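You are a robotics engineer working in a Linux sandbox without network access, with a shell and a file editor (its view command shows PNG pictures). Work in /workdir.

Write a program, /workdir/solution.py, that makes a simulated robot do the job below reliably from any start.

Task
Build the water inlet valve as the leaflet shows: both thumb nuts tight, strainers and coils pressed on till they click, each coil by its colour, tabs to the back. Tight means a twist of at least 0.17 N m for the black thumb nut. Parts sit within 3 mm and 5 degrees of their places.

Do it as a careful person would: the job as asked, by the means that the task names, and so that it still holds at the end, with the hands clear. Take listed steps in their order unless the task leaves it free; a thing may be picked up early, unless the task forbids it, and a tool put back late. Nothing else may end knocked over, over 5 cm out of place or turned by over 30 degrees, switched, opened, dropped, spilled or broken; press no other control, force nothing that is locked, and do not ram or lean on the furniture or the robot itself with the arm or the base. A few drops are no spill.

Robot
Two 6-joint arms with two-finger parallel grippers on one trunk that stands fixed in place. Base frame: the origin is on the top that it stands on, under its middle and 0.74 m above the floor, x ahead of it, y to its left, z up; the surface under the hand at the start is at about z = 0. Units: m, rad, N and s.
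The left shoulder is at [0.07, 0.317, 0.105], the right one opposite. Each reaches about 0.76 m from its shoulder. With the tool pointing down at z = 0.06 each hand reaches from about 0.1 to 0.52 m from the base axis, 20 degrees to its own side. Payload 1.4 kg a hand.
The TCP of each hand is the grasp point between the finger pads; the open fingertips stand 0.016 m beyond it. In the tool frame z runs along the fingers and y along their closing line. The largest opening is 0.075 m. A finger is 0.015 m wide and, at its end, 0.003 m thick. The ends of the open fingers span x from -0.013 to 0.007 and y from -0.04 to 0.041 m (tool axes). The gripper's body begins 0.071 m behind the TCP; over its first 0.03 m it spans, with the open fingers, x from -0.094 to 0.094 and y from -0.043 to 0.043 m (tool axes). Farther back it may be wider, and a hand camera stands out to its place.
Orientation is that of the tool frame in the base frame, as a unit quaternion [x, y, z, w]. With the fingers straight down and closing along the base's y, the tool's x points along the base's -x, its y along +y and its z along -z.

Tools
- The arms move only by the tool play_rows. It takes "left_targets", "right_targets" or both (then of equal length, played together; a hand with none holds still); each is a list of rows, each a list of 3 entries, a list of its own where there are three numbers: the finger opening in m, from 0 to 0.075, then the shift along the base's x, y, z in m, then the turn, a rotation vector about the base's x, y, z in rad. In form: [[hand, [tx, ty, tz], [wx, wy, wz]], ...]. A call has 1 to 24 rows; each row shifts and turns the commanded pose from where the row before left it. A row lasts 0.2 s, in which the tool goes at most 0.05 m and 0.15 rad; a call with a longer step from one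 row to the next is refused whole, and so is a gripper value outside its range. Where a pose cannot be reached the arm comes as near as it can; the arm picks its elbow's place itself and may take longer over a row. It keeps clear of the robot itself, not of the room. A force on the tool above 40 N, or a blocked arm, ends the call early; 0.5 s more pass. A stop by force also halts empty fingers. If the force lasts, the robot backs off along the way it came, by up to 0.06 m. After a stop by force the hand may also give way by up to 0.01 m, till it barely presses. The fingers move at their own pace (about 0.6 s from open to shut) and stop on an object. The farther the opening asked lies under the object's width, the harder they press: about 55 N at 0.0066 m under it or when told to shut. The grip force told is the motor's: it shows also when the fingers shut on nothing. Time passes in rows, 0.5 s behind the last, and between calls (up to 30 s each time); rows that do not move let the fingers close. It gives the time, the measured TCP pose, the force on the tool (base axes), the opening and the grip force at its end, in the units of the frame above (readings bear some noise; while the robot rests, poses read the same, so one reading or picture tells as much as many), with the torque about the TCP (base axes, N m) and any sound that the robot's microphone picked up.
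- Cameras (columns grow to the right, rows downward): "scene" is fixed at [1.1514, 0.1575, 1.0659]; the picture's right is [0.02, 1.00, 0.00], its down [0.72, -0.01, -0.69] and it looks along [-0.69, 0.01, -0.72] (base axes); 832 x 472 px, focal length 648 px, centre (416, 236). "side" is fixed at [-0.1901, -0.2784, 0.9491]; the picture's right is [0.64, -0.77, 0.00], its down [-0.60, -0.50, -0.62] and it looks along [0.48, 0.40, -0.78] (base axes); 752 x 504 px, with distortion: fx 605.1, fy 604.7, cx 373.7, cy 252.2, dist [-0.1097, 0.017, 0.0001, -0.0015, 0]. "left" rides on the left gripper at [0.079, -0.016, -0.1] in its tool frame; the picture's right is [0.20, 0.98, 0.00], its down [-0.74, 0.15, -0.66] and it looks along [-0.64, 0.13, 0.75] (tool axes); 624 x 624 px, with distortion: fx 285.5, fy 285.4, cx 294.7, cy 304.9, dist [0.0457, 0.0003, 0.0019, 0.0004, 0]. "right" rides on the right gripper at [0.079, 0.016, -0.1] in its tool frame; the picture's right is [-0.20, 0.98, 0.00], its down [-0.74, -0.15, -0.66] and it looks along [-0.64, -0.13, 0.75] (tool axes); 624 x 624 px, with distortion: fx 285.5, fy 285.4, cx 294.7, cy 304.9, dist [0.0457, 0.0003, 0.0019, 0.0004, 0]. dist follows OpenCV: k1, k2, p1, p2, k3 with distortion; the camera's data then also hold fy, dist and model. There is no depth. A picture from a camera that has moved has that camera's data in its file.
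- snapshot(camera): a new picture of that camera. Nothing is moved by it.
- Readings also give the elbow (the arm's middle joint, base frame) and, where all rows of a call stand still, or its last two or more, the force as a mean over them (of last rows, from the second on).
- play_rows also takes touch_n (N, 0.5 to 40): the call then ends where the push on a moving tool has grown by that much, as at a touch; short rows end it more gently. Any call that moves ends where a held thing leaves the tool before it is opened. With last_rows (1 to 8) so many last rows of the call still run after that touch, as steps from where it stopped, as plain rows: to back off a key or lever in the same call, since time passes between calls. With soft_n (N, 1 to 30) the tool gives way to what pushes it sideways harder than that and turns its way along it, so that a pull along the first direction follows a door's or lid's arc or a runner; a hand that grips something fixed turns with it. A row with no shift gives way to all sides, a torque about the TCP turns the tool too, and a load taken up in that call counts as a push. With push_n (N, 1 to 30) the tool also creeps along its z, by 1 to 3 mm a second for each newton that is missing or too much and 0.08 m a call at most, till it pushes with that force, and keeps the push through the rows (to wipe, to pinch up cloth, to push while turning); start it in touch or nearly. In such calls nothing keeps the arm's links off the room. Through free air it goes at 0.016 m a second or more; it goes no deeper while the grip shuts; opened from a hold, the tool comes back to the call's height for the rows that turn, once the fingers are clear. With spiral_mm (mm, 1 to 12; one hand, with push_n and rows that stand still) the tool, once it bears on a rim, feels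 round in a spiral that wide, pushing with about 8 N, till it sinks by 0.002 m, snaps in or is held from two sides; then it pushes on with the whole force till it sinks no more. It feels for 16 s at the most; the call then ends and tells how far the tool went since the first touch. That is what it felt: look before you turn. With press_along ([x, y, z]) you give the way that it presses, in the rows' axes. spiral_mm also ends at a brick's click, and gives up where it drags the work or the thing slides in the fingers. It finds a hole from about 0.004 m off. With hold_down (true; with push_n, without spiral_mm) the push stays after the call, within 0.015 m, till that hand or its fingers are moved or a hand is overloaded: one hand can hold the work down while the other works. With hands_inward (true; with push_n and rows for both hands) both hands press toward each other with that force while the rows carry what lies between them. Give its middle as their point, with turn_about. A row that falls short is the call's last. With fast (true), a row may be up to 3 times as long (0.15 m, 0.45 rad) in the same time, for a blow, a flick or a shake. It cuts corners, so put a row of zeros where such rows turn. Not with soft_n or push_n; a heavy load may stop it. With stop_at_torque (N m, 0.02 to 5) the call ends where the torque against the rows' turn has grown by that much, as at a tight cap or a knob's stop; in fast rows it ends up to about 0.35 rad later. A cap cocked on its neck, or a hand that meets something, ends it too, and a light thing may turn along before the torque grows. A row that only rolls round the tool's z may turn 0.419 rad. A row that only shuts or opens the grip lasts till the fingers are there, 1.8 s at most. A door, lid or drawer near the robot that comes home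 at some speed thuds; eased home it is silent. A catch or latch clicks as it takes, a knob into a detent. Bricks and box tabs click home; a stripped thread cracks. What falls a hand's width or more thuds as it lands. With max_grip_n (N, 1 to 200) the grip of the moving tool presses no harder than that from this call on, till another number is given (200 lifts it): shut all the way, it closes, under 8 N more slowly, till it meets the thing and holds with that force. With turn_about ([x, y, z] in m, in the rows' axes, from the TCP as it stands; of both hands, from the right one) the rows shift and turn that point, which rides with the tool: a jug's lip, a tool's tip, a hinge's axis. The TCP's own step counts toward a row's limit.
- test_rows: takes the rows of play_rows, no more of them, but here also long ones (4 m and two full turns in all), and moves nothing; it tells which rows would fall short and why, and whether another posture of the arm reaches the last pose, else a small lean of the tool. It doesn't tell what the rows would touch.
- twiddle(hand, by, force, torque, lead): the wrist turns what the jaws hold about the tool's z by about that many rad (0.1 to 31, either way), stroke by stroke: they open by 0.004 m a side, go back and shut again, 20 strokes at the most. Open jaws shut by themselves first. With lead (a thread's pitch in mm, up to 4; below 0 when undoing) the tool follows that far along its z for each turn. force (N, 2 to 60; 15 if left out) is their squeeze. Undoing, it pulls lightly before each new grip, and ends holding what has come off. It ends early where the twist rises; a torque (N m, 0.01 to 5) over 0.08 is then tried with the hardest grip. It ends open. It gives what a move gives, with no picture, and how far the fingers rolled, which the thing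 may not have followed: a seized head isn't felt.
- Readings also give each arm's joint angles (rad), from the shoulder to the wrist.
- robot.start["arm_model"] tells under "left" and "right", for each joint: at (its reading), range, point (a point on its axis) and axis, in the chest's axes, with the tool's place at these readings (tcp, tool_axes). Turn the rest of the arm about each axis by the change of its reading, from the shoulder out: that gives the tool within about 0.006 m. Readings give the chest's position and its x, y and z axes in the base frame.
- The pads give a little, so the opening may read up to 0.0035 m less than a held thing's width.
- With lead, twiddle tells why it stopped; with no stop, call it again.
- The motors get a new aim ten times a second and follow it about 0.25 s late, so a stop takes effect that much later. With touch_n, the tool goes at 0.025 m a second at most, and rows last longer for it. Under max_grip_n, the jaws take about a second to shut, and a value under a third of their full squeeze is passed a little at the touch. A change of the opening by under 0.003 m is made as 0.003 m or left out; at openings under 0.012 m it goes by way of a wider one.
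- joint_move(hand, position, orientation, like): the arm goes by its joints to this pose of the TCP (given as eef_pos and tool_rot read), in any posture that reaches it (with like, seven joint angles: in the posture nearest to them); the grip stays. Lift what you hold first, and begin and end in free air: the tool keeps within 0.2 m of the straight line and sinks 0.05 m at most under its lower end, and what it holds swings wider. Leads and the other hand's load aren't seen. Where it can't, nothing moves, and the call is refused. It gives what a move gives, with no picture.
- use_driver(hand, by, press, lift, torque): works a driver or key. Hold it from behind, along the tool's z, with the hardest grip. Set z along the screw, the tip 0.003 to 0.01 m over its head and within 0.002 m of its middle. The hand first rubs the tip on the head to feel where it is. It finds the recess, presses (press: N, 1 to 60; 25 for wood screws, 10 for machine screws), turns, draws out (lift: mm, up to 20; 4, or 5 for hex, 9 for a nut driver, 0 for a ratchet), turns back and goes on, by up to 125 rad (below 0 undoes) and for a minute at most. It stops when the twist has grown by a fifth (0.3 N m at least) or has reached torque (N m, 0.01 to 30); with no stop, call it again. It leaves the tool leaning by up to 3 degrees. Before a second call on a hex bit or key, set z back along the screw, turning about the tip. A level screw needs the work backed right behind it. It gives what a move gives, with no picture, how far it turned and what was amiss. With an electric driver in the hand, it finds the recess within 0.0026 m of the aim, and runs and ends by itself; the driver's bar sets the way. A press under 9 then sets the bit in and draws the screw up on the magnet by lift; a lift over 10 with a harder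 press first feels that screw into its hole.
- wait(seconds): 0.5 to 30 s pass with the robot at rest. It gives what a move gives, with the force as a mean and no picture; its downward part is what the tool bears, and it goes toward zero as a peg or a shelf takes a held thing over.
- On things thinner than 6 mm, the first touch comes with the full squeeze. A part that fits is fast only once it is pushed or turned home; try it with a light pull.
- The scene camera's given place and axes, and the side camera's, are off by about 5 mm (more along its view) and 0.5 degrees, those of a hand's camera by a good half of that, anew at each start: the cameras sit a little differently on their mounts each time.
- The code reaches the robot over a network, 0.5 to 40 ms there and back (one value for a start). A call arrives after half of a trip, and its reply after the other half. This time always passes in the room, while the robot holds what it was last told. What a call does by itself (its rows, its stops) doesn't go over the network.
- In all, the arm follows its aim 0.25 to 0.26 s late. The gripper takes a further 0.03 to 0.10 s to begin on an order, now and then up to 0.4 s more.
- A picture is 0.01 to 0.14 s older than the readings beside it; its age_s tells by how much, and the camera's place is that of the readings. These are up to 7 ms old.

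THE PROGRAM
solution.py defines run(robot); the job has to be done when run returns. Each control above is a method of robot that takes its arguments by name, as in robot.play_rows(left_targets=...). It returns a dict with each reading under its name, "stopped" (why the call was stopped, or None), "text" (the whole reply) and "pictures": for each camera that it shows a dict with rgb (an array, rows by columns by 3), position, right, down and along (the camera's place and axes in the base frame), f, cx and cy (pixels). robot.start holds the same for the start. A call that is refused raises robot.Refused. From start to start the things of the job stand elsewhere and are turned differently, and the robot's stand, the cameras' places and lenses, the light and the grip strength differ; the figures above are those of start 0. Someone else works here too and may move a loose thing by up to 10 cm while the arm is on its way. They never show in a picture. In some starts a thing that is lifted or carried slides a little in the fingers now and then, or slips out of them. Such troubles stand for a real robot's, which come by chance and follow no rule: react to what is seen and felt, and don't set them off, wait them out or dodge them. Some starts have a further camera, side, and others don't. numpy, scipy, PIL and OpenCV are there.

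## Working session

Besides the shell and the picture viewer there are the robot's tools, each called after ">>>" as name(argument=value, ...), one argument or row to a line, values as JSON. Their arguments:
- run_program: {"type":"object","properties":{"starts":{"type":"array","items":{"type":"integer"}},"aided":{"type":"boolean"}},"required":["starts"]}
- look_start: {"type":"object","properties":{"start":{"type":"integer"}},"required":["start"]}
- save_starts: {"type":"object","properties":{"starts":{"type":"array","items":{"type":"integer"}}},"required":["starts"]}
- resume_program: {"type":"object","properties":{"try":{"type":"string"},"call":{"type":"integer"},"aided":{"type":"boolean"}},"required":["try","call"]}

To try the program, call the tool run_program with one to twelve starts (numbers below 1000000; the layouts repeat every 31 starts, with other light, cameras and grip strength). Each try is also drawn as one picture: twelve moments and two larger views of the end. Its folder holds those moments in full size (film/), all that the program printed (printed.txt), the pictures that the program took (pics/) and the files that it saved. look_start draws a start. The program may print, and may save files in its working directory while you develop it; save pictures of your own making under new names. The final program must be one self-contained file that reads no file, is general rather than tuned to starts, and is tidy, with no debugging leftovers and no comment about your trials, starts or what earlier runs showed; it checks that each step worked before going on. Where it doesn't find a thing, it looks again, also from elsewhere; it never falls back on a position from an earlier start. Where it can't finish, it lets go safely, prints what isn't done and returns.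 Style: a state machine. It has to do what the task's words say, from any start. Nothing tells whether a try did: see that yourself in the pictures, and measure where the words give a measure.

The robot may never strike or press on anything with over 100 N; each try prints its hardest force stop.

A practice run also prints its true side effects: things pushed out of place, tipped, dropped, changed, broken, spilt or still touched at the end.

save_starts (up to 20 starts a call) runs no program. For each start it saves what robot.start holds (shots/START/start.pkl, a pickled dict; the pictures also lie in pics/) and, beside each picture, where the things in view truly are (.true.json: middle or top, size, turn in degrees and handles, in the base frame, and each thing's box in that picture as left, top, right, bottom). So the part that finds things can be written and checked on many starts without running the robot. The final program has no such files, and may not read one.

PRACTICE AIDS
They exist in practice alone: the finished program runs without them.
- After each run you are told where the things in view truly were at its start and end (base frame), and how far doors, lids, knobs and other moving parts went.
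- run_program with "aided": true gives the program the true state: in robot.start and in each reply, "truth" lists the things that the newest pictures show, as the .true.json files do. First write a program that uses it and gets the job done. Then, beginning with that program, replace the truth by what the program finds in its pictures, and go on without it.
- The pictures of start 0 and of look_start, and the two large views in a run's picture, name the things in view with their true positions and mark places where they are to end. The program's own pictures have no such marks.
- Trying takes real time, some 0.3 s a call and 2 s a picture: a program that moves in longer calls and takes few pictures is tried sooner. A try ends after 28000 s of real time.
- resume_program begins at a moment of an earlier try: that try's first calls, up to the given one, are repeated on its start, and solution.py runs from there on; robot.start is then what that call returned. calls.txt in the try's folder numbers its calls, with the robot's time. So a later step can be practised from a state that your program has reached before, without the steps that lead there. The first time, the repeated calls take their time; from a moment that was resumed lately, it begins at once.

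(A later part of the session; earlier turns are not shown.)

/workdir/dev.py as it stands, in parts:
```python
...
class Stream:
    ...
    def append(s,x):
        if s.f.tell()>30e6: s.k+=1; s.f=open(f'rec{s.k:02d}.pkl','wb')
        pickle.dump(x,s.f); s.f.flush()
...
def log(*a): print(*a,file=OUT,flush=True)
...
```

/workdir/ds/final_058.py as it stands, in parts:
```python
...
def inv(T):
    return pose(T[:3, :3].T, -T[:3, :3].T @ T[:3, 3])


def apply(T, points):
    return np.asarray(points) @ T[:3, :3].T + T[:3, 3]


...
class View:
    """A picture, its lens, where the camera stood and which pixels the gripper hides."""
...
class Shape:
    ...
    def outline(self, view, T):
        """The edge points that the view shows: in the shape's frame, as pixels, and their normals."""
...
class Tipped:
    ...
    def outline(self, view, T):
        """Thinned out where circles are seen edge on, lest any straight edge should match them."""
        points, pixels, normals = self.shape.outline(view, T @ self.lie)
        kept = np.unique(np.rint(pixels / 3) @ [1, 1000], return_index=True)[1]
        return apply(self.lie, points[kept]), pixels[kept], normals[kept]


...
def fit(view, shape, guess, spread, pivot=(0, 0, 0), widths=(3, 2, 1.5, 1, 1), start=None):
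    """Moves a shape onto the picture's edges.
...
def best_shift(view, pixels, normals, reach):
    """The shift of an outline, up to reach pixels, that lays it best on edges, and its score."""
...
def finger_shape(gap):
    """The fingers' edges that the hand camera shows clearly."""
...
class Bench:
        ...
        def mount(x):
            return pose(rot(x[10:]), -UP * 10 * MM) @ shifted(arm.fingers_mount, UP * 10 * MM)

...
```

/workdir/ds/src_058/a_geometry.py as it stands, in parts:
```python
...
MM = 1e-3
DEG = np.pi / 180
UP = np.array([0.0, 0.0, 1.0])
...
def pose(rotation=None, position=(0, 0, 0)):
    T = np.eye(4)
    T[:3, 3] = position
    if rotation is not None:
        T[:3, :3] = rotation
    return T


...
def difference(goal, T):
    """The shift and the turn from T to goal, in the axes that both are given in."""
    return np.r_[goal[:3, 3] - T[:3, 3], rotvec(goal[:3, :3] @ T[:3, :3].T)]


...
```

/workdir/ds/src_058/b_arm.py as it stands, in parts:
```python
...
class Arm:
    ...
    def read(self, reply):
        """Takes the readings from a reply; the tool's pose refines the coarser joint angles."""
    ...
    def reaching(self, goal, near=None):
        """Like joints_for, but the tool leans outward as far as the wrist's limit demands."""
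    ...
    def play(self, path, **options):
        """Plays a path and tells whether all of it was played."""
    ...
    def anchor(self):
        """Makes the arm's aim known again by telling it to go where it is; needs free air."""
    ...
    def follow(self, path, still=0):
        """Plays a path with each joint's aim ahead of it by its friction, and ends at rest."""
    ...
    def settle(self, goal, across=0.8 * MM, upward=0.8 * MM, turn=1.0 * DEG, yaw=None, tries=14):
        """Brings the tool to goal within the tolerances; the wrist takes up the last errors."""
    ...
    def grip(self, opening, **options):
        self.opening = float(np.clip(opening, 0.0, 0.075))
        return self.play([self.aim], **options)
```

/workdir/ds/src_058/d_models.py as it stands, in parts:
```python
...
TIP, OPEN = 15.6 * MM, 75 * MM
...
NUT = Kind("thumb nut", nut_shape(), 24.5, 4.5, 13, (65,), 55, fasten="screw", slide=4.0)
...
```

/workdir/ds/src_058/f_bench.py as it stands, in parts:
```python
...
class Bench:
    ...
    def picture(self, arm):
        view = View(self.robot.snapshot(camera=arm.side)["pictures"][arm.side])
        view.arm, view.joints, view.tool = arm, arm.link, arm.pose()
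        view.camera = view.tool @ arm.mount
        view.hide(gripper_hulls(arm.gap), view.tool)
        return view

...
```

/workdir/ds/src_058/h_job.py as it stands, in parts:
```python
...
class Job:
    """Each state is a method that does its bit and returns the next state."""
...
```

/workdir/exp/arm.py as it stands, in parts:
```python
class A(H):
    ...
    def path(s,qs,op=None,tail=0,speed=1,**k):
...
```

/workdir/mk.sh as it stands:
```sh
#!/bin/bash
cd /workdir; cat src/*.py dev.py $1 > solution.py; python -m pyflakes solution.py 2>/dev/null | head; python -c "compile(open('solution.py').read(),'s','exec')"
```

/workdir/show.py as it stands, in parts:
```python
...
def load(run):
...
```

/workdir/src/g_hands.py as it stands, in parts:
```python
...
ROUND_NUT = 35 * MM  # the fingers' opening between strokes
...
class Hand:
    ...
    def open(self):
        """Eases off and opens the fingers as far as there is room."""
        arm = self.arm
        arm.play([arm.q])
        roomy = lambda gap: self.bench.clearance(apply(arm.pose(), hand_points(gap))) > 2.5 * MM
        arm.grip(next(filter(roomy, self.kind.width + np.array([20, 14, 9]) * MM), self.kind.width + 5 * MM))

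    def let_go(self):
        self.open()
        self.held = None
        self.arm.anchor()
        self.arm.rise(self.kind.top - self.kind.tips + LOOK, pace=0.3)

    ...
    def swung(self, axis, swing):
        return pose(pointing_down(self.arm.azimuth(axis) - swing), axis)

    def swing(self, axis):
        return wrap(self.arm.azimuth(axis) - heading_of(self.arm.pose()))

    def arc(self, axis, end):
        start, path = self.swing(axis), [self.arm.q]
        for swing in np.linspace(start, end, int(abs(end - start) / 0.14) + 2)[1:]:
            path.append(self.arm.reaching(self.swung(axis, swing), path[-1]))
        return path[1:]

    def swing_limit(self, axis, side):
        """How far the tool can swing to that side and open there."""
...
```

```bash
cd /workdir && python - <<'E'
import glob,json,os,cv2,numpy as np
d='runs/059_start1025/'
L=[l.split() for l in open(d+'calls.txt')]
snaps=[(int(l[0]),float(l[1])) for l in L if l[3]=='snapshot']
fs=sorted([f for f in glob.glob(d+'pics/*.png') if not os.path.basename(f).startswith('000')],key=lambda f:int(os.path.basename(f).split('_')[0]))
print(len(snaps),len(fs))
m={int(os.path.basename(f).split('_')[0]):(s,f) for s,f in zip(snaps,fs)}
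ims=[]
for n in (980,983,992,1025,1028,1033,1036,1047,1050,1058,1090,1093):
    im=cv2.resize(cv2.imread(m[n][1])[190:430,190:430],None,fx=1.6,fy=1.6); cv2.putText(im,f'{n} {m[n][0]}',(4,18),0,.6,(0,255,255),2); ims.append(im)
cv2.imwrite('v/n1025.png',np.vstack([np.hstack(ims[i:i+4]) for i in range(0,len(ims),4)]))
a,b=m[992][0][0],m[1025][0][0]
print(' | '.join(' '.join(l) for l in L[a-1:b]))
E
grep -E 'LIMIT|REGRIP|TIGHTEN|===== thumb' runs/041_start374/log.txt | cut -c1-130 | head -30; grep CALIBRATED runs/041_start374/log.txt
```

```text
226 226
934 1270.8 s snapshot | 935 1272.7 s play_rows | 936 1274.4 s play_rows | 937 1275.7 s play_rows | 938 1275.8 s test_rows | 939 1275.8 s test_rows | 940 1276.5 s play_rows | 941 1277.5 s play_rows | 942 1278.2 s joint_move | 943 1280.6 s play_rows | 944 1281.7 s play_rows | 945 1282.8 s play_rows | 946 1284.0 s play_rows | 947 1285.1 s play_rows | 948 1286.2 s play_rows | 949 1287.4 s play_rows | 950 1288.6 s play_rows | 951 1289.7 s play_rows | 952 1290.9 s play_rows | 953 1292.0 s play_rows | 954 1293.1 s play_rows | 955 1294.3 s play_rows | 956 1295.4 s play_rows | 957 1296.5 s play_rows | 958 1297.5 s play_rows | 959 1298.2 s play_rows | 960 1299.4 s play_rows | 961 1300.1 s joint_move | 962 1302.4 s play_rows | 963 1302.6 s test_rows | 964 1303.3 s joint_move | 965 1307.0 s play_rows | 966 1307.1 s snapshot
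===== thumb nut at -88 mm call 565 t 760.8 wall 999 right part [ 378.59 -291.49    2.64] heading 90 lean 0 cost 0.40 place None
 LIMIT -1.60
 LIMIT 1.60
 REGRIP 0.0236 z 59.6
 REGRIP 0.0234 z 58.3
 REGRIP 0.0234 z 59.0
 REGRIP 0.0234 z 59.6
 REGRIP 0.0232 z 59.5
 REGRIP 0.0232 z 58.1
 REGRIP 0.0232 z 59.4
 REGRIP 0.0232 z 58.9
 REGRIP 0.0232 z 58.1
 REGRIP 0.0232 z 58.2
 REGRIP 0.0232 z 59.7
 REGRIP 0.0232 z 58.2
 REGRIP 0.0232 z 59.9
 REGRIP 0.0238 z 59.8
 TIGHTEN 0.46 swing -0.27
===== thumb nut at +88 mm call 728 t 1073.7 wall 1716 right part [ 379.24 -373.27    3.14] heading 270 lean 0 cost 0.43 place None
 LIMIT -1.60
 LIMIT 1.78
 REGRIP 0.0232 z 58.5
 REGRIP 0.0238 z 58.9
 REGRIP 0.0236 z 59.2
 REGRIP 0.0236 z 58.7
 REGRIP 0.0238 z 59.2
 REGRIP 0.0232 z 60.0
 REGRIP 0.0238 z 59.0
 REGRIP 0.0236 z 59.3
 REGRIP 0.0236 z 58.3
CALIBRATED right [ 0.   -0.59 -0.3  -2.01  0.9  -2.81] [0.   0.   0.07] [269.69 -80.69   0.  ]
CALIBRATED left [-0.   -0.48  0.3   0.66  2.79  1.46] [11.28 -3.3  -0.04] [260.   -71.84   0.  ]
```

View /workdir/v/n1025.png

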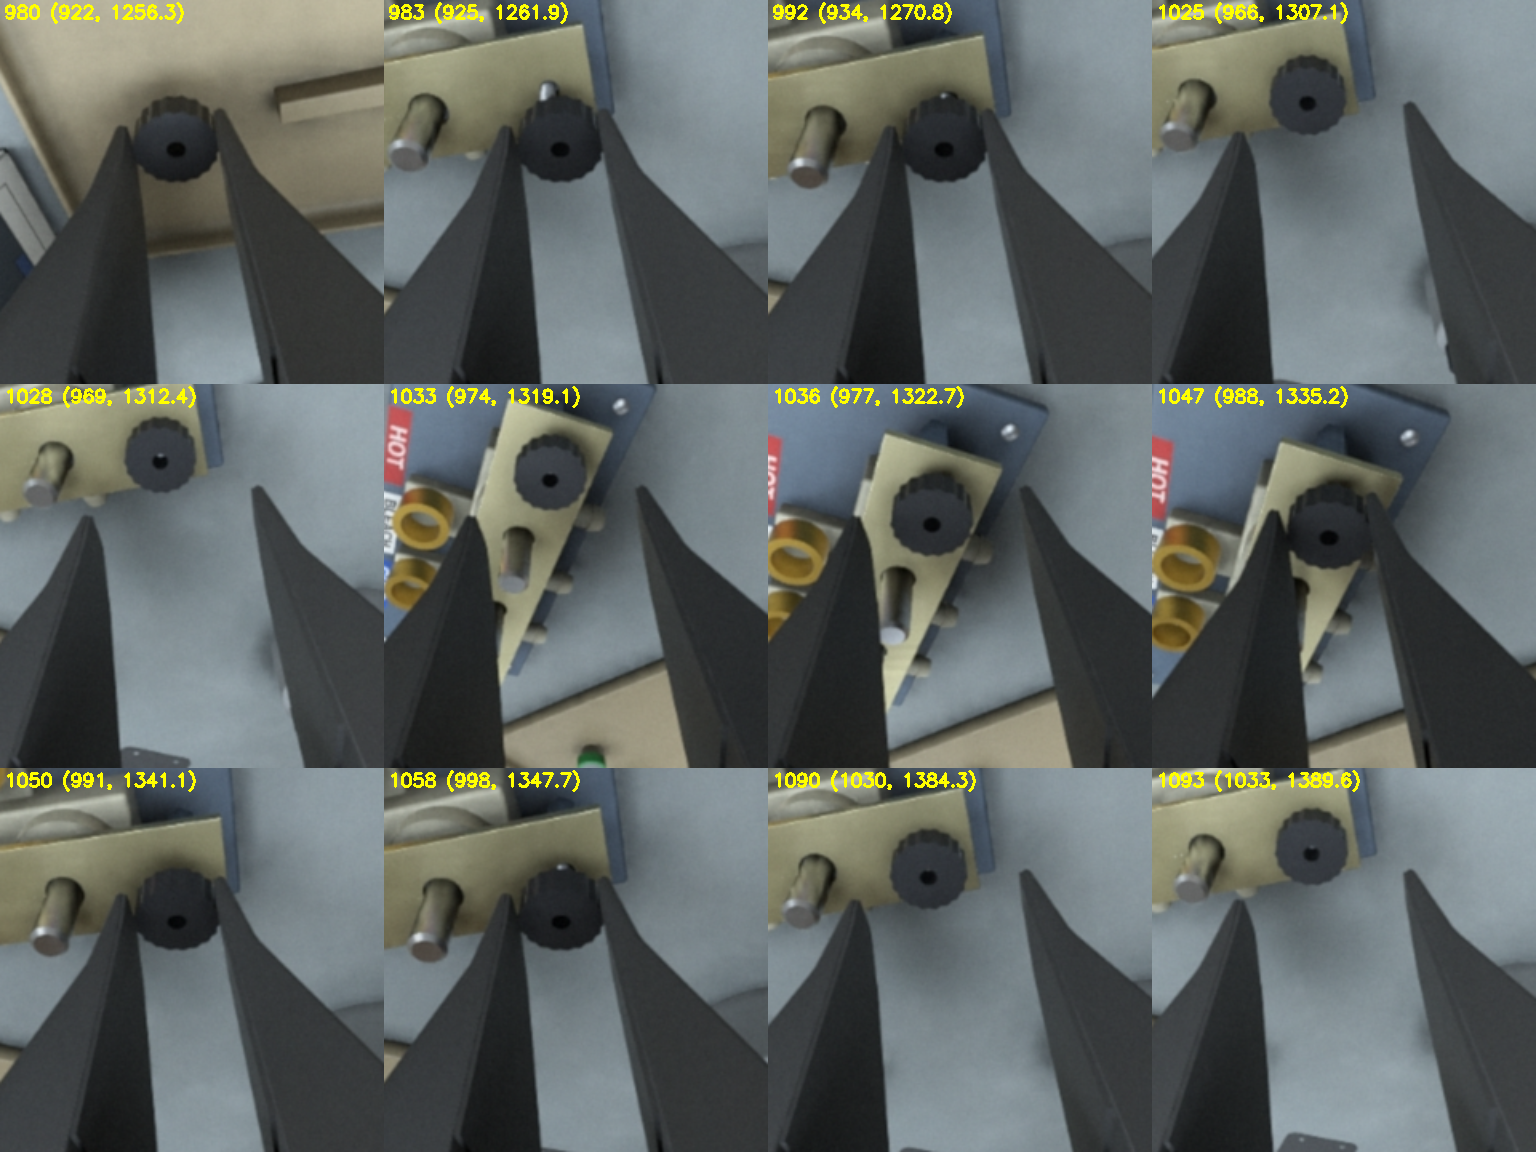

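```bash
cd /workdir && cat > exp/nut.py <<'E'
def experiment(R):
    j=Job(R); b=j.bench; s=j.wake
    while s!=j.choose: s=s()
    j.seat=[x for x in b.seats if x.kind is NUT][0]
    while s!=j.screw: s=s()
    h=j.hand; arm=h.arm
    axis=j.rest[:3,3]+UP*(TIP+5.5*MM-h.kind.slide); first=h.swing_limit(axis,-1); goal=h.swung(axis,first)
    def tell(*w): log(' @',*w,'err',difference(goal,arm.pose())*[1e3,1e3,1e3,57,57,57],'q',arm.q,'aim-q',(arm.aim-arm.q)/DEG,'gap',arm.gap,'F',arm.force,'M',arm.torque)
    def pics():
        b.picture(arm); R.snapshot(camera='scene'); R.snapshot(camera='side'); log(' @ pics',NPIC[0],[(t['name'],t['centre'],t['yaw']) for t in R.truth if 'nut' in t['name'] or 'body' in t['name']])
    log(' @ axis',axis*1e3,'first',first,'now',h.swing(axis),'goal q',arm.reaching(goal,arm.q),'low',arm.chain.low,'high',arm.chain.high); tell('in')
    arm.play([arm.q]); arm.grip(ROUND_NUT); tell('open'); arm.anchor(); tell('anchored'); pics()
    hop=h.arc(axis+UP*8*MM,first); over=arm.reaching(h.swung(axis+UP*8*MM,h.swing(axis)),arm.q)
    tell('hopped',arm.follow([over,over,*hop,hop[-1],arm.reaching(goal,hop[-1])])); pics()
    for k in range(14):
        ok=arm.settle(goal,1.5*MM,1.5*MM,2*DEG,tries=1); tell('settle',k,ok)
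        if ok: break
    pics(); arm.grip(0.0); tell('shut'); h.let_go()
E
./mk.sh exp/nut.py; cp -r src ds/src_060
```

```text
(no output)
```

>>> run_program(
  starts=[1025],
  aided=true,
)

```text
start 1025: the program ran to its end; ended at 292 s after 199 calls; force stops 0; side effects: none; picture: runs/060_start1025/film.png
truly, at the start (base frame, m): valve body middle [0.261, -0.078, 0.033], turned 34.0 degrees; diaphragm middle [0.161, 0.357, 0.007], turned -80.0 degrees; guide tube middle [0.276, 0.28, 0.027], turned -90.0 degrees; diaphragm middle [0.208, 0.379, 0.007], turned 167.0 degrees; guide tube middle [0.276, 0.21, 0.027], turned -90.0 degrees; diaphragm middle [0.206, 0.14, 0.011], turned -90.0 degrees; guide tube middle [0.276, 0.14, 0.027], turned -90.0 degrees; clamp plate middle [0.304, -0.35, 0.018], turned -90.0 degrees; black thumb nut middle [0.371, -0.29, 0.011], turned -90.0 degrees; strainer middle [0.346, 0.225, 0.013], turned -90.0 degrees; black thumb nut middle [0.371, -0.37, 0.011], turned -90.0 degrees; strainer middle [0.346, 0.155, 0.013], turned -90.0 degrees; red coil middle [0.149, -0.4, 0.02], turned 150.0 degrees; white coil middle [0.222, -0.447, 0.019], turned -108.0 degrees; blue coil middle [0.21, -0.278, 0.019], turned -90.0 degrees; coil tray middle [0.284, -0.35, 0.008], turned -90.0 degrees
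truly, at the end (base frame, m): valve body middle [0.261, -0.077, 0.033], turned 34.0 degrees; diaphragm middle [0.161, 0.357, 0.007], turned -80.0 degrees; guide tube middle [0.276, 0.28, 0.027], turned -90.0 degrees; diaphragm middle [0.208, 0.379, 0.007], turned 167.0 degrees; guide tube middle [0.276, 0.21, 0.027], turned -90.0 degrees; diaphragm middle [0.206, 0.14, 0.011], turned -90.0 degrees; guide tube middle [0.276, 0.14, 0.027], turned -90.0 degrees; clamp plate middle [0.304, -0.35, 0.018], turned -90.0 degrees; black thumb nut middle [0.181, -0.115, 0.066], turned -45.0 degrees; strainer middle [0.346, 0.225, 0.013], turned -90.0 degrees; black thumb nut middle [0.371, -0.37, 0.011], turned -90.0 degrees; strainer middle [0.346, 0.155, 0.013], turned -90.0 degrees; red coil middle [0.149, -0.4, 0.02], turned 150.0 degrees; white coil middle [0.222, -0.447, 0.019], turned -108.0 degrees; blue coil middle [0.21, -0.278, 0.019], turned -90.0 degrees; coil tray middle [0.284, -0.35, 0.008], turned -90.0 degrees
```

```bash
cd /workdir && cp ds/final_058.py solution.py; grep -E ' @|CALIBRATED' runs/060_start1025/log.txt | cut -c1-290
```

```text
CALIBRATED right [-0.    0.07  0.91 -2.94  0.93 -4.5 ] [0.   0.   2.42] [267.94 -83.63   0.  ]
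CALIBRATED left [-0.   -0.15 -0.32  1.08  2.82  1.84] [ 7.82 -7.3   0.01] [261.44 -71.66   0.  ]
 @ axis [ 188.53 -123.72   78.3 ] first -1.6 now -1.2324871760192264 goal q [ 1.14 -0.18  2.16  1.19  1.55 -1.32] low [-2.58 -1.54  0.03 -1.54  0.03 -2.06] high [3.02 2.06 3.05 1.54 3.11 2.06]
 @ in err [-2.83 -1.61 -3.34  0.44 -1.16 20.95] q [ 1.1  -0.1   2.08  1.2   1.54 -1.  ] aim-q [ 0.18  1.13  1.31 -0.42 -0.52 -0.04] gap 0.0237 F [0.9 0.6 5.8] M [-0.01 -0.01 -0.08]
 @ open err [-2.83 -1.6  -3.62  0.4  -1.14 20.95] q [ 1.1  -0.1   2.08  1.2   1.54 -1.  ] aim-q [-0.    0.06  0.02 -0.03 -0.06 -0.01] gap 0.0346 F [0.3 0.7 0.2] M [ 0.    0.   -0.01]
 @ anchored err [-2.83 -1.6  -3.62  0.4  -1.14 20.95] q [ 1.1  -0.1   2.08  1.2   1.54 -1.  ] aim-q [0. 0. 0. 0. 0. 0.] gap 0.0346 F [ 0.9 -0.4 -0.3] M [ 0.03 -0.01  0.05]
 @ pics 38 [('valve body', [0.261, -0.078, 0.033], 34.0), ('black thumb nut', [0.18, -0.115, 0.066], -47.0), ('black thumb nut', [0.371, -0.37, 0.011], -90.0)]
 @ hopped True err [ 0.28  1.89 -5.04  0.35 -0.05  0.73] q [ 1.14 -0.18  2.14  1.21  1.56 -1.31] aim-q [-0.11  0.17  0.99 -1.52 -0.17 -0.56] gap 0.0346 F [-0.7  1.5  6.2] M [ 0.15 -0.02  0.02]
 @ pics 41 [('valve body', [0.261, -0.078, 0.033], 34.0), ('black thumb nut', [0.18, -0.115, 0.066], -47.0), ('black thumb nut', [0.371, -0.37, 0.011], -90.0)]
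 @ settle 0 False err [ 0.33  1.83 -5.07  0.34 -0.05  0.71] q [ 1.14 -0.18  2.14  1.21  1.56 -1.31] aim-q [-0.02  0.28  0.9  -1.51  0.05 -0.04] gap 0.0346 F [-0.3 -0.5  6.4] M [ 0.23 -0.04  0.1 ]
 @ settle 1 False err [ 0.56  1.72 -5.03  0.35 -0.05  0.64] q [ 1.14 -0.18  2.14  1.21  1.56 -1.31] aim-q [-0.07  0.28  0.9  -1.52 -0.06 -0.04] gap 0.0346 F [-0.1 -0.8  5.9] M [ 0.3  -0.04  0.05]
 @ settle 2 False err [ 0.52  1.7  -5.04  0.35 -0.04  0.64] q [ 1.14 -0.18  2.14  1.21  1.56 -1.31] aim-q [ 0.01  0.27  0.92 -1.53 -0.01  0.01] gap 0.0346 F [-0.5  0.6  5.8] M [ 0.21 -0.04  0.09]
 @ settle 3 False err [ 0.61  1.63 -5.01  0.31  0.08  0.54] q [ 1.15 -0.19  2.15  1.21  1.56 -1.31] aim-q [-0.12  0.36  0.82 -1.43 -0.1  -0.05] gap 0.0346 F [-2.  -1.9  7. ] M [ 0.29 -0.06  0.14]
 @ settle 4 False err [ 0.23  1.86 -4.93  0.41  0.37  0.6 ] q [ 1.15 -0.19  2.15  1.21  1.57 -1.31] aim-q [-0.11  0.36  0.78 -1.36 -0.3  -0.22] gap 0.0346 F [-1.8 -0.1  8.1] M [ 0.23 -0.14  0.05]
 @ settle 5 False err [ 0.26  1.92 -4.95  0.42  0.36  0.6 ] q [ 1.15 -0.19  2.15  1.21  1.56 -1.31] aim-q [ 0.03  0.28  0.87 -1.38 -0.35  0.02] gap 0.0346 F [-0.9 -1.2  5.3] M [ 0.22 -0.2   0.06]
 @ settle 6 False err [ 0.29  1.99 -4.9   0.4   0.37  0.6 ] q [ 1.15 -0.19  2.15  1.21  1.56 -1.31] aim-q [ 0.02  0.31  0.84 -1.36 -0.36  0.01] gap 0.0346 F [-1.6  0.2  5.8] M [ 0.21 -0.21  0.04]
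 @ settle 7 False err [ 0.13  1.64 -5.3   1.43 -0.09  0.59] q [ 1.15 -0.17  2.13  1.23  1.57 -1.31] aim-q [ 0.01  0.22  0.98 -1.47 -0.39  0.01] gap 0.0346 F [-1.7  1.7  6.1] M [ 0.18 -0.15  0.04]
 @ settle 8 False err [ 0.44  2.32 -4.7  -0.72  0.88  0.6 ] q [ 1.15 -0.21  2.16  1.19  1.56 -1.31] aim-q [-0.03  1.56 -0.19 -0.35 -0.3  -0.02] gap 0.0346 F [-2.6 -4.3  2.9] M [ 0.17 -0.05  0.06]
 @ settle 9 False err [ 0.27  1.95 -4.85  0.21  0.46  0.6 ] q [ 1.15 -0.19  2.15  1.21  1.56 -1.31] aim-q [-0.01  0.28  0.86 -1.38 -0.34 -0.01] gap 0.0346 F [-1.2  0.9  6.2] M [ 0.19 -0.15  0.11]
 @ settle 10 False err [ 0.16  1.56 -5.46  1.31 -0.03  0.58] q [ 1.15 -0.17  2.13  1.22  1.56 -1.31] aim-q [-0.04  0.14  1.09 -1.57 -0.37 -0.01] gap 0.0346 F [-0.3  1.2  7. ] M [ 0.15 -0.15  0.04]
 @ settle 11 False err [ 0.3   2.11 -4.77 -0.69  0.9   0.59] q [ 1.15 -0.21  2.16  1.19  1.57 -1.31] aim-q [ 0.06  1.49 -0.11 -0.37 -0.05  0.05] gap 0.0346 F [-3.6 -3.5  2.8] M [ 0.14 -0.1   0.03]
 @ settle 12 False err [ 0.19  1.86 -5.    0.62  0.31  0.58] q [ 1.15 -0.18  2.14  1.21  1.56 -1.31] aim-q [-0.01 -0.07  1.16 -1.68 -0.32 -0.03] gap 0.0346 F [-0.8  1.3  6.1] M [ 0.18 -0.13  0.09]
 @ settle 13 False err [ 0.56  2.17 -4.84 -0.48  0.81  0.53] q [ 1.15 -0.2   2.16  1.2   1.56 -1.31] aim-q [-0.11  1.26  0.03 -0.58 -0.3   0.02] gap 0.0346 F [-2.2 -3.7  4.7] M [ 0.2  -0.09  0.08]
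 @ pics 44 [('valve body', [0.261, -0.078, 0.033], 34.0), ('black thumb nut', [0.18, -0.115, 0.066], -47.0), ('black thumb nut', [0.371, -0.37, 0.011], -90.0)]
 @ shut err [ 2.65  5.69 -5.52  0.42  0.4   0.73] q [ 1.15 -0.2   2.16  1.22  1.56 -1.3 ] aim-q [-0.22  1.22  0.19 -1.71 -0.28 -0.34] gap 0.0 F [-2.3 -3.1  4.7] M [0.   0.03 0.04]
```

```bash
cd /workdir && ls runs/060_start1025/pics | grep png | tail -12 | tr '\n' ' '; python - <<'E'
import glob,os,cv2,numpy as np
fs=sorted(glob.glob('runs/060_start1025/pics/*_right.png'),key=lambda f:int(os.path.basename(f).split('_')[0]))[-4:]
cv2.imwrite('v/s.png',np.hstack([cv2.resize(cv2.imread(f)[200:360,215:375],None,fx=2.6,fy=2.6) for f in fs]))
E
echo; sed -n '/===== thumb\|PARTS/,/ @ axis/p' runs/060_start1025/log.txt | cut -c1-250 | tail -22; sed -n '/    def insert(self/,/    def press(self/p' src/g_hands.py; sed -n '/    def calibrate_mount/,/^$/p' src/f_bench.py
```

```text
179_right.png 182_right.png 193_right.png 201_right.png 202_scene.png 203_side.png 205_right.png 206_scene.png 207_side.png 223_right.png 224_scene.png 225_side.png 
PARTS [('red coil', [156.0, -400.0, 10.0], 151), ('blue coil', [214.0, -283.0, 10.0], -89), ('strainer', [351.0, 148.0, 2.0], 0), ('diaphragm', [215.0, 371.0, 2.0], 0), ('thumb nut', [377.0, -293.0, 4.0], 0), ('diaphragm', [214.0, 135.0, 4.0], 0), ('
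===== thumb nut at -88 mm call 134 t 222.6 wall 197 right part [ 377.08 -292.74    4.37] heading 90 lean 0 cost 1.34 place None
   fit#31 thumb nut q=0.84 n=67 at [ 373.88 -299.04    5.3 ] tilt 0.4 moved [-0.18 -0.25  0.93] [ 0.21 -0.04  0.  ]
   fit#32 thumb nut q=0.72 n=67 at [ 373.02 -299.2     5.81] tilt 0.5 moved [ 0.07 -0.35  0.51] [0.2  0.12 0.  ]
   settle True calls=2 from [ 1.04 -2.59 -3.59] [-0.13 -0.32 -0.07] to [-0.8  -0.5  -0.02] [ 0.61  0.17 -0.07]
   settle True calls=2 from [-1.1  -0.52 -2.6 ] [ 0.6   0.23 -0.1 ] to [-0.49 -0.27 -0.43] [ 0.72 -0.21 -0.11]
 TAKEN gap 0.0237 held [-0.06 -0.05 20.53] tilt 0.5
 HELD 33 [ 0.15  3.34 19.37] by [ 0.21  3.4  -1.16] [ 0.27 -0.66  0.  ]
   fit#34 valve q=0.86 n=576 at [268.1  -83.33   1.82] tilt 2.5 moved [0.16 0.3  1.82] [2.07 1.34 0.03]
   fit#34 valve q=0.86 n=576 at [268.09 -83.33   1.83] tilt 2.5 moved [-0.01  0.    0.  ] [0.01 0.01 0.  ]
   settle True calls=8 from [ 2.63 -1.58 -4.09] [ 2.29  0.8  -0.11] to [ 0.05  0.13 -0.21] [-0.39 -0.17  0.36]
   fit#35 valve q=0.87 n=567 at [268.06 -83.87   1.76] tilt 2.3 moved [-0.02 -0.54  1.76] [ 1.93  1.24 -0.06]
   fit#35 valve q=0.87 n=567 at [268.06 -83.86   1.77] tilt 2.3 moved [-0.01  0.    0.01] [0.02 0.01 0.  ]
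 ALIGNED [0.85 0.24 2.81] [ 0.53  0.27 -0.3 ] call 163
 ENTER True [-0.61  0.01 -4.51] F [-1.8 -2.3  1.7]
 LOWER short 1.5 F [1.8 2.5 4.2]
 BEAR 3 True z 62.3 F [0.9 0.6 5.8]
 LIMIT -1.60
 @ axis [ 188.53 -123.72   78.3 ] first -1.6 now -1.2324871760192264 goal q [ 1.14 -0.18  2.16  1.19  1.55 -1.32] low [-2.58 -1.54  0.03 -1.54  0.03 -2.06] high [3.02 2.06 3.05 1.54 3.11 2.06]
    def insert(self, seat, turn):
        """Takes the part through the mouths of its seat and down as far as it goes by itself."""
        kind = self.kind
        self.carry(self.bench.valve @ seat.pose(turn, kind.mouths[0] + 9 * MM), 0.1)
        mouth, self.arm.clicks = None, 0
        for height in kind.mouths:
            if mouth is not None:
                self.arm.line(shifted(mouth, UP * (height + 6 * MM - mouth[2, 3])) @ inv(self.held), 0.15, still=2)
            for scatter in (0, 0, 0.3, 0.4, 0.5, 0.7, 0.9):
                place = shifted(seat.pose(turn, height), self.bench.chance.normal(0, scatter * MM, 3) * [1, 1, 0])
                mouth = self.align(place)
                if self.enter(mouth, place):
                    break
            else:
                raise Setback(f"the {seat} does not go in")
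        rest = shifted(mouth, UP * (kind.seated + kind.slide - kind.mouths[-1]))
        short = self.lower(rest)
        if kind is not DIAPHRAGM:
            self.bear(3)
            short = self.foot()[2, 3] - rest[2, 3]
        self.check_hold()
        if short > (1 if kind is DIAPHRAGM else 6 if kind.fasten == "press" else 3.5) * MM:
            raise Setback(f"the {seat} stops short")
        return rest

    def press(self):
    def calibrate_mount(self, arm, picture):
        """Finds from the fingers' outline how the camera truly sits on the gripper."""
        view, shape = View(picture), finger_shape(arm.gap)
        tool = arm.read_pose
        _, pixels, normals = shape.outline(view, tool)
        shift = best_shift(view, pixels, normals, 14)[0] / view.focal * 0.13
        mount = inv(tool) @ view.camera
        found = fit(view, shape, tool, [0.004] * 3 + [2 * MM] * 3, mount[:3, 3], (5, 4, 3, 2, 2, 1.5, 1, 1),
                    np.r_[0, 0, 0, mount[:3, :2] @ shift])
        arm.mount = arm.fingers_mount = inv(found.pose) @ view.camera if found.quality > 0.5 else mount
        return found.quality > 0.5
```

View /workdir/v/s.png

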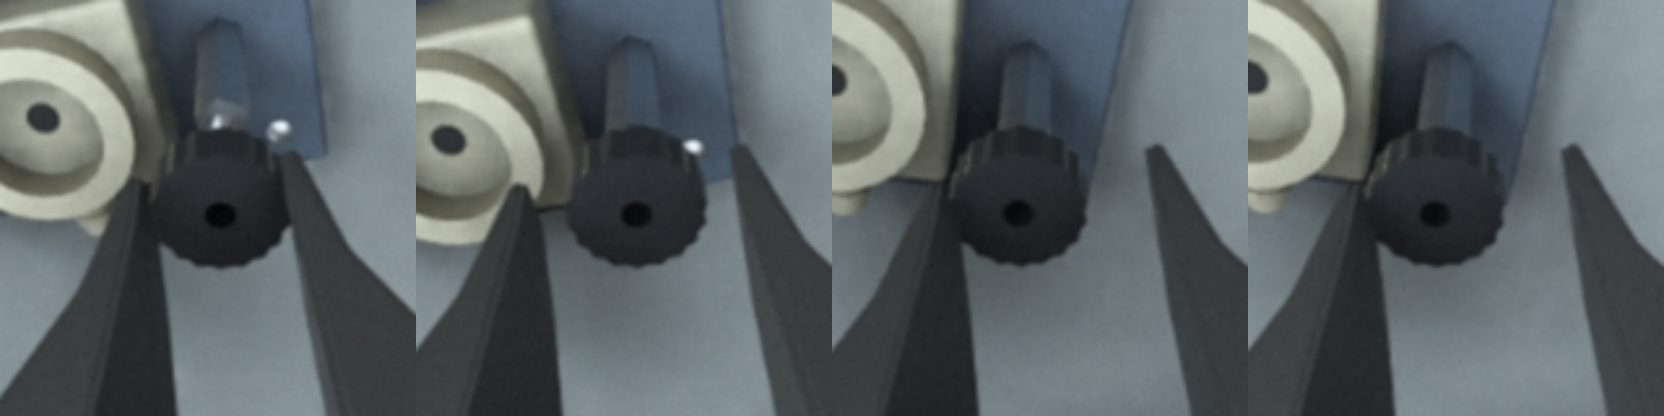

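```bash
cd /workdir && grep -n 'calibrate_mount\|fingers_mount' src/*.py dev.py; sed -n '/    def picture(self/,/^$/p;/    def survey(self/,/^$/p;/    def calibrate_joints/,$p' src/f_bench.py; grep -i 'MOUNT\|finger' runs/060_start1025/log.txt | cut -c1-200 | head; echo; sed -n '/^def best_shift/,/^$/p' src/c_vision.py; sed -n '/^def finger_shape/,/^$/p' src/*.py
python - <<'E'
import glob,re,numpy as np
out=[]
for f in sorted(glob.glob('runs/0[3-6]*/log.txt')):
    ys=[float(m.group(2)) for m in re.finditer(r' HELD \d+ \[\s*(\S+)\s+(\S+)',open(f).read())]
    if len(ys)>8 or '060' in f: out.append((round(float(np.median(ys)),2),f.split('/')[1]))
out.sort(); print(len(out),out[:6],out[-6:],np.std([o[0] for o in out[:-1]]))
E
```

```text
src/b_arm.py:74:        self.mount = self.fingers_mount = np.eye(4)
src/f_bench.py:199:    def calibrate_mount(self, arm, picture):
src/f_bench.py:208:        arm.mount = arm.fingers_mount = inv(found.pose) @ view.camera if found.quality > 0.5 else mount
src/f_bench.py:354:            return pose(rot(x[10:]), -UP * 10 * MM) @ shifted(arm.fingers_mount, UP * 10 * MM)
src/h_job.py:41:            bench.calibrate_mount(arm, bench.robot.start["pictures"][arm.side])
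    def picture(self, arm):
        view = View(self.robot.snapshot(camera=arm.side)["pictures"][arm.side])
        view.arm, view.joints, view.tool = arm, arm.link, arm.pose()
        view.camera = view.tool @ arm.mount
        view.hide(gripper_hulls(arm.gap), view.tool)
        return view

    def survey(self, around=None, radius=0.14):
        """Pictures of all that the arms can reach, or of the ground near one point."""
        spots = np.mgrid[0:0.461:0.02, -0.75:0.751:0.02, 0.015:1].reshape(3, -1).T
        if around is not None:
            spots = spots[np.linalg.norm(spots[:, :2] - around[:2], axis=1) < radius]
        distances = np.array([np.linalg.norm(spots - arm.base, axis=1) for arm in self.arms])
        views = []
        for arm, distance in zip(self.arms, distances):
            own = spots[(distance == distances.min(0)) & (distance > 0.075) & (distance < 0.47)]
            if len(own):
                self.make_room(arm)
                arm.opening = OPEN
                for q in self.viewpoints(arm, own):
                    self.travel(arm, q)
                    views.append(self.picture(arm))
        return views

    def calibrate_joints(self, arm, guess):
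        """Finds the joints' offsets from views of the valve, which lies flat and still; gives its pose."""
        sightings = []
        for count, q in enumerate(self.valve_viewpoints(arm, guess[:3, 3] + UP * 0.03)):
            self.travel(arm, q)
            view = self.picture(arm)
            seen = self.lock_valve(view, guess)
            if seen is None:
                if count > 1 and not sightings:
                    break
                continue
            sightings.append((arm.link + arm.FLEX * arm.chain.gravity(arm.link), inv(view.camera) @ seen))
            guess, misfit = self.solve_offsets(arm, sightings, seen)
            if misfit > 5:
                sightings = sightings[-1:]
                guess, _ = self.solve_offsets(arm, sightings, seen)
            if len(sightings) == 5:
                break
        if len(sightings) < 2:
            raise Setback(f"the {arm.side} camera does not find the valve")
        if self.valve is not None:
            arm.stand = self.valve @ inv(guess) @ arm.stand
        return guess

    @staticmethod
    def solve_offsets(arm, sightings, guess):
        """Sets the arm's offsets and the camera's turn about the fingers; gives the valve's pose
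        and the worst misfit in pixels."""
        marks = np.array([(x, y, z) for x in (-90, 90) for y, z in ((-50, 10), (15, 45), (50, 10))]) * MM

        def pixels(valve):
            p = apply(valve, marks)
            return 285 * p[:, :2] / p[:, 2:]

        def mount(x):
            return pose(rot(x[10:]), -UP * 10 * MM) @ shifted(arm.fingers_mount, UP * 10 * MM)

        def misfits(x):
            valve = standing(x[6:9], x[9])
            return np.array([pixels(inv(arm.chain.pose(q + x[:6]) @ mount(x)) @ valve) - pixels(seen)
                             for q, seen in sightings])

        prior = np.r_[1e3, [25] * 5, 0, 0, 700, 0, [170] * 3]
        x = least_squares(lambda x: np.r_[0.6 * misfits(x).ravel(), prior * x],
                          np.r_[arm.offset, guess[:2, 3], 0, yaw_of(guess), 0, 0, 0], max_nfev=10).x
        arm.offset, arm.stand, arm.mount = x[:6], pose(None, -UP * x[8]), mount(x)
        return standing([x[6], x[7], 0], x[9]), np.abs(misfits(x)).max()

def best_shift(view, pixels, normals, reach):
    """The shift of an outline, up to reach pixels, that lays it best on edges, and its score."""
    maps, total = padded_edge_maps(view), np.zeros((2 * reach + 1, 2 * reach + 1), np.float32)
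    for (x, y), k in zip(np.rint(pixels).astype(int) + 80 - reach, direction_bins(normals)):
        total += maps[k][y:y + 2 * reach + 1, x:x + 2 * reach + 1]
    y, x = np.unravel_index(total.argmax(), total.shape)
    return np.array([x, y]) - reach, total.max() / (len(pixels) + 10)

def finger_shape(gap):
    """The fingers' edges that the hand camera shows clearly."""
    shape = Shape()
    inner = [(5.37, 0, 15.63), (-4.82, 0, 15.58), (-16.55, 0, 2.43), (-37.31, 0, -27.4)]
    outer = [(5.37, 0, 15.63), (6.41, 2.42, 15.55), (7.21, 6.86, -12.76), (8.17, 22.96, -53.57)]
    for side in (-1, 1):
        for corners, counts in ((inner, (6, 12, 12)), (outer, (2, 14, 16))):
            corners = [(x, side * (gap / MM / 2 + t), z) for x, t, z in corners]
            for a, b, count in zip(corners, corners[1:], counts):
                shape.line(a, b, count)
    return shape

107 [(-1.92, '053_start450'), (-0.12, '035_start9'), (-0.08, '053_start443'), (-0.05, '041_start387'), (-0.02, '036_start325'), (-0.01, '031_start29')] [(0.47, '042_start403'), (0.48, '053_start447'), (0.49, '038_start354'), (0.58, '036_start313'), (0.6, '036_start310'), (3.34, '060_start1025')] 0.2546758876705232
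```

View /workdir/runs/060_start1025/pics/000_right.png

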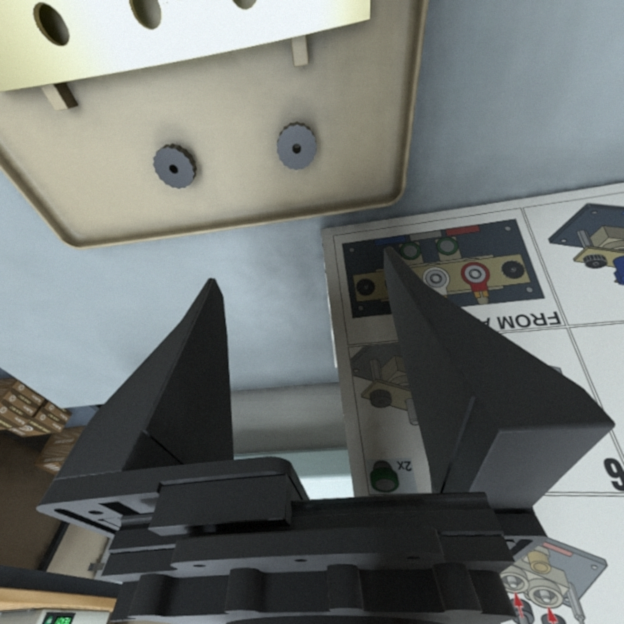

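```bash
cd /workdir && cat > t140.py <<'E'
import glob,os,json,pickle,sys,time,importlib.util
sp=importlib.util.spec_from_file_location('F','ds/final_058.py'); F=importlib.util.module_from_spec(sp); sys.modules['F']=F; sp.loader.exec_module(F); globals().update({k:v for k,v in vars(F).items() if not k.startswith('__')})
from multiprocessing import Pool
cv2.setNumThreads(1)
st=pickle.load(open(sorted(glob.glob('shots/*/start.pkl'))[0],'rb'))
NOM={s:inv(pose(Rotation.from_quat(st[s+'_tool_rot']).as_matrix(),st[s+'_eef_pos']))@View(st['pictures'][s]).camera for s in('left','right')}
def one(f,side):
    p=json.load(open(f[:-3]+'json')); p['rgb']=cv2.imread(f)[:,:,::-1].copy()
    view,shape=View(p),finger_shape(.0749); mount=NOM[side]; tool=view.camera@inv(mount)
    _,pixels,normals=shape.outline(view,tool); shift=best_shift(view,pixels,normals,14)[0]/view.focal*.13
    fd=fit(view,shape,tool,[.004]*3+[2*MM]*3,mount[:3,3],(5,4,3,2,2,1.5,1,1),np.r_[0,0,0,mount[:3,:2]@shift])
    return np.r_[fd.quality,(apply(inv(tool)@fd.pose,[0,0,.012])-[0,0,.012])*1e3]
def job(a):
    d,side=a; fs=sorted(glob.glob(f'{d}/pics/*_{side}.png'),key=lambda f:int(os.path.basename(f).split('_')[0]))[:6]
    return a,np.array([one(f,side) for f in fs])
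ds={d.split('start')[1]:d for d in sorted(glob.glob('runs/0[3-5]*'),reverse=True) if len(glob.glob(d+'/pics/*.png'))>100 and d[5:8] in '038 041 042 046 051 053 055 058 059'}
if __name__=='__main__':
    t=time.time(); r=Pool(2).map(job,[(d,s) for d in ds.values() for s in('left','right')]); pickle.dump(r,open('ds/mounts.pkl','wb')); print(len(r),time.time()-t)
    np.set_printoptions(precision=2,suppress=True,linewidth=200)
    E=[]
    for a,m in r:
        ref=np.median(m[m[:,0]>=np.median(m[:,0]),1:],0); E+=[(x[0],abs(x[2]-ref[1]),np.linalg.norm(x[1:]-ref)) for x in m]
    for a,m in sorted(r,key=lambda x:x[1][0,0])[:12]: print(a,'q',m[:,0],'y',m[:,2])
    E=np.array(E)
    for lo in np.arange(.2,1,.1):
        e=E[(E[:,0]>=lo)&(E[:,0]<lo+.1)]
        if len(e): print('%.1f'%lo,len(e),'dy mean/max',e[:,1].mean().round(2),e[:,1].max().round(2),'d',e[:,2].mean().round(2),e[:,2].max().round(2))
    print('start q pct',np.percentile([m[0,0] for a,m in r],[1,5,25,50]),'best q min',np.sort([m[:,0].max() for a,m in r])[:5])
E
OMP_NUM_THREADS=1 timeout 300 python t140.py; grep -n '^OPEN\|OPEN *=' src/*.py
```

```text
216 32.4376220703125
('runs/059_start1025', 'right') q [0.54 0.46 0.54 0.55 0.53 0.49] y [-0.93 -1.45 -1.82  4.98 -1.47  4.06]
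('runs/053_start450', 'left') q [0.57 0.85 0.94 0.91 0.93 0.85] y [ 0.48 -2.11 -2.13 -2.14 -2.14 -2.13]
('runs/041_start387', 'right') q [0.71 0.87 0.89 0.9  0.92 0.89] y [-0.63 -0.55 -0.57 -0.57 -0.58 -0.57]
('runs/059_start1030', 'left') q [0.71 0.85 0.91 0.9  0.94 0.82] y [ 0.51 -0.66 -0.67 -0.66 -0.66 -0.66]
('runs/051_start429', 'right') q [0.73 0.9  0.88 0.92 0.9  0.86] y [0.86 1.76 1.77 1.77 1.77 1.76]
('runs/053_start449', 'right') q [0.74 0.9  0.93 0.91 0.9  0.91] y [1.76 1.86 1.85 1.84 1.84 1.84]
('runs/051_start431', 'left') q [0.76 0.91 0.8  0.9  0.88 0.91] y [2.13 2.15 2.18 2.15 2.16 2.15]
('runs/038_start358', 'right') q [0.76 0.73 0.91 0.79 0.87 0.93] y [1.14 1.32 1.31 1.34 1.32 1.31]
('runs/058_start1018', 'right') q [0.76 0.87 0.89 0.87 0.92 0.91] y [-0.65 -0.65 -0.66 -0.64 -0.64 -0.64]
('runs/046_start420', 'right') q [0.76 0.85 0.91 0.87 0.91 0.87] y [-1.31 -1.13 -1.14 -1.15 -1.15 -1.15]
('runs/055_start1007', 'right') q [0.77 0.89 0.91 0.9  0.9  0.92] y [-0.7  -0.66 -0.67 -0.67 -0.67 -0.66]
('runs/042_start411', 'right') q [0.77 0.85 0.88 0.85 0.88 0.88] y [2.4  2.56 2.54 2.54 2.56 2.53]
0.4 5 dy mean/max 2.01 4.98 d 5.86 8.11
0.5 7 dy mean/max 2.41 5.91 d 5.06 9.16
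0.6 6 dy mean/max 0.35 1.01 d 1.23 3.04
0.7 83 dy mean/max 0.08 1.22 d 0.28 3.44
0.8 569 dy mean/max 0.02 0.27 d 0.09 0.81
0.9 626 dy mean/max 0.01 0.05 d 0.04 0.27
start q pct [0.71 0.77 0.86 0.92] best q min [0.55 0.88 0.89 0.9  0.91]
src/d_models.py:122:TIP, OPEN = 15.6 * MM, 75 * MM
```

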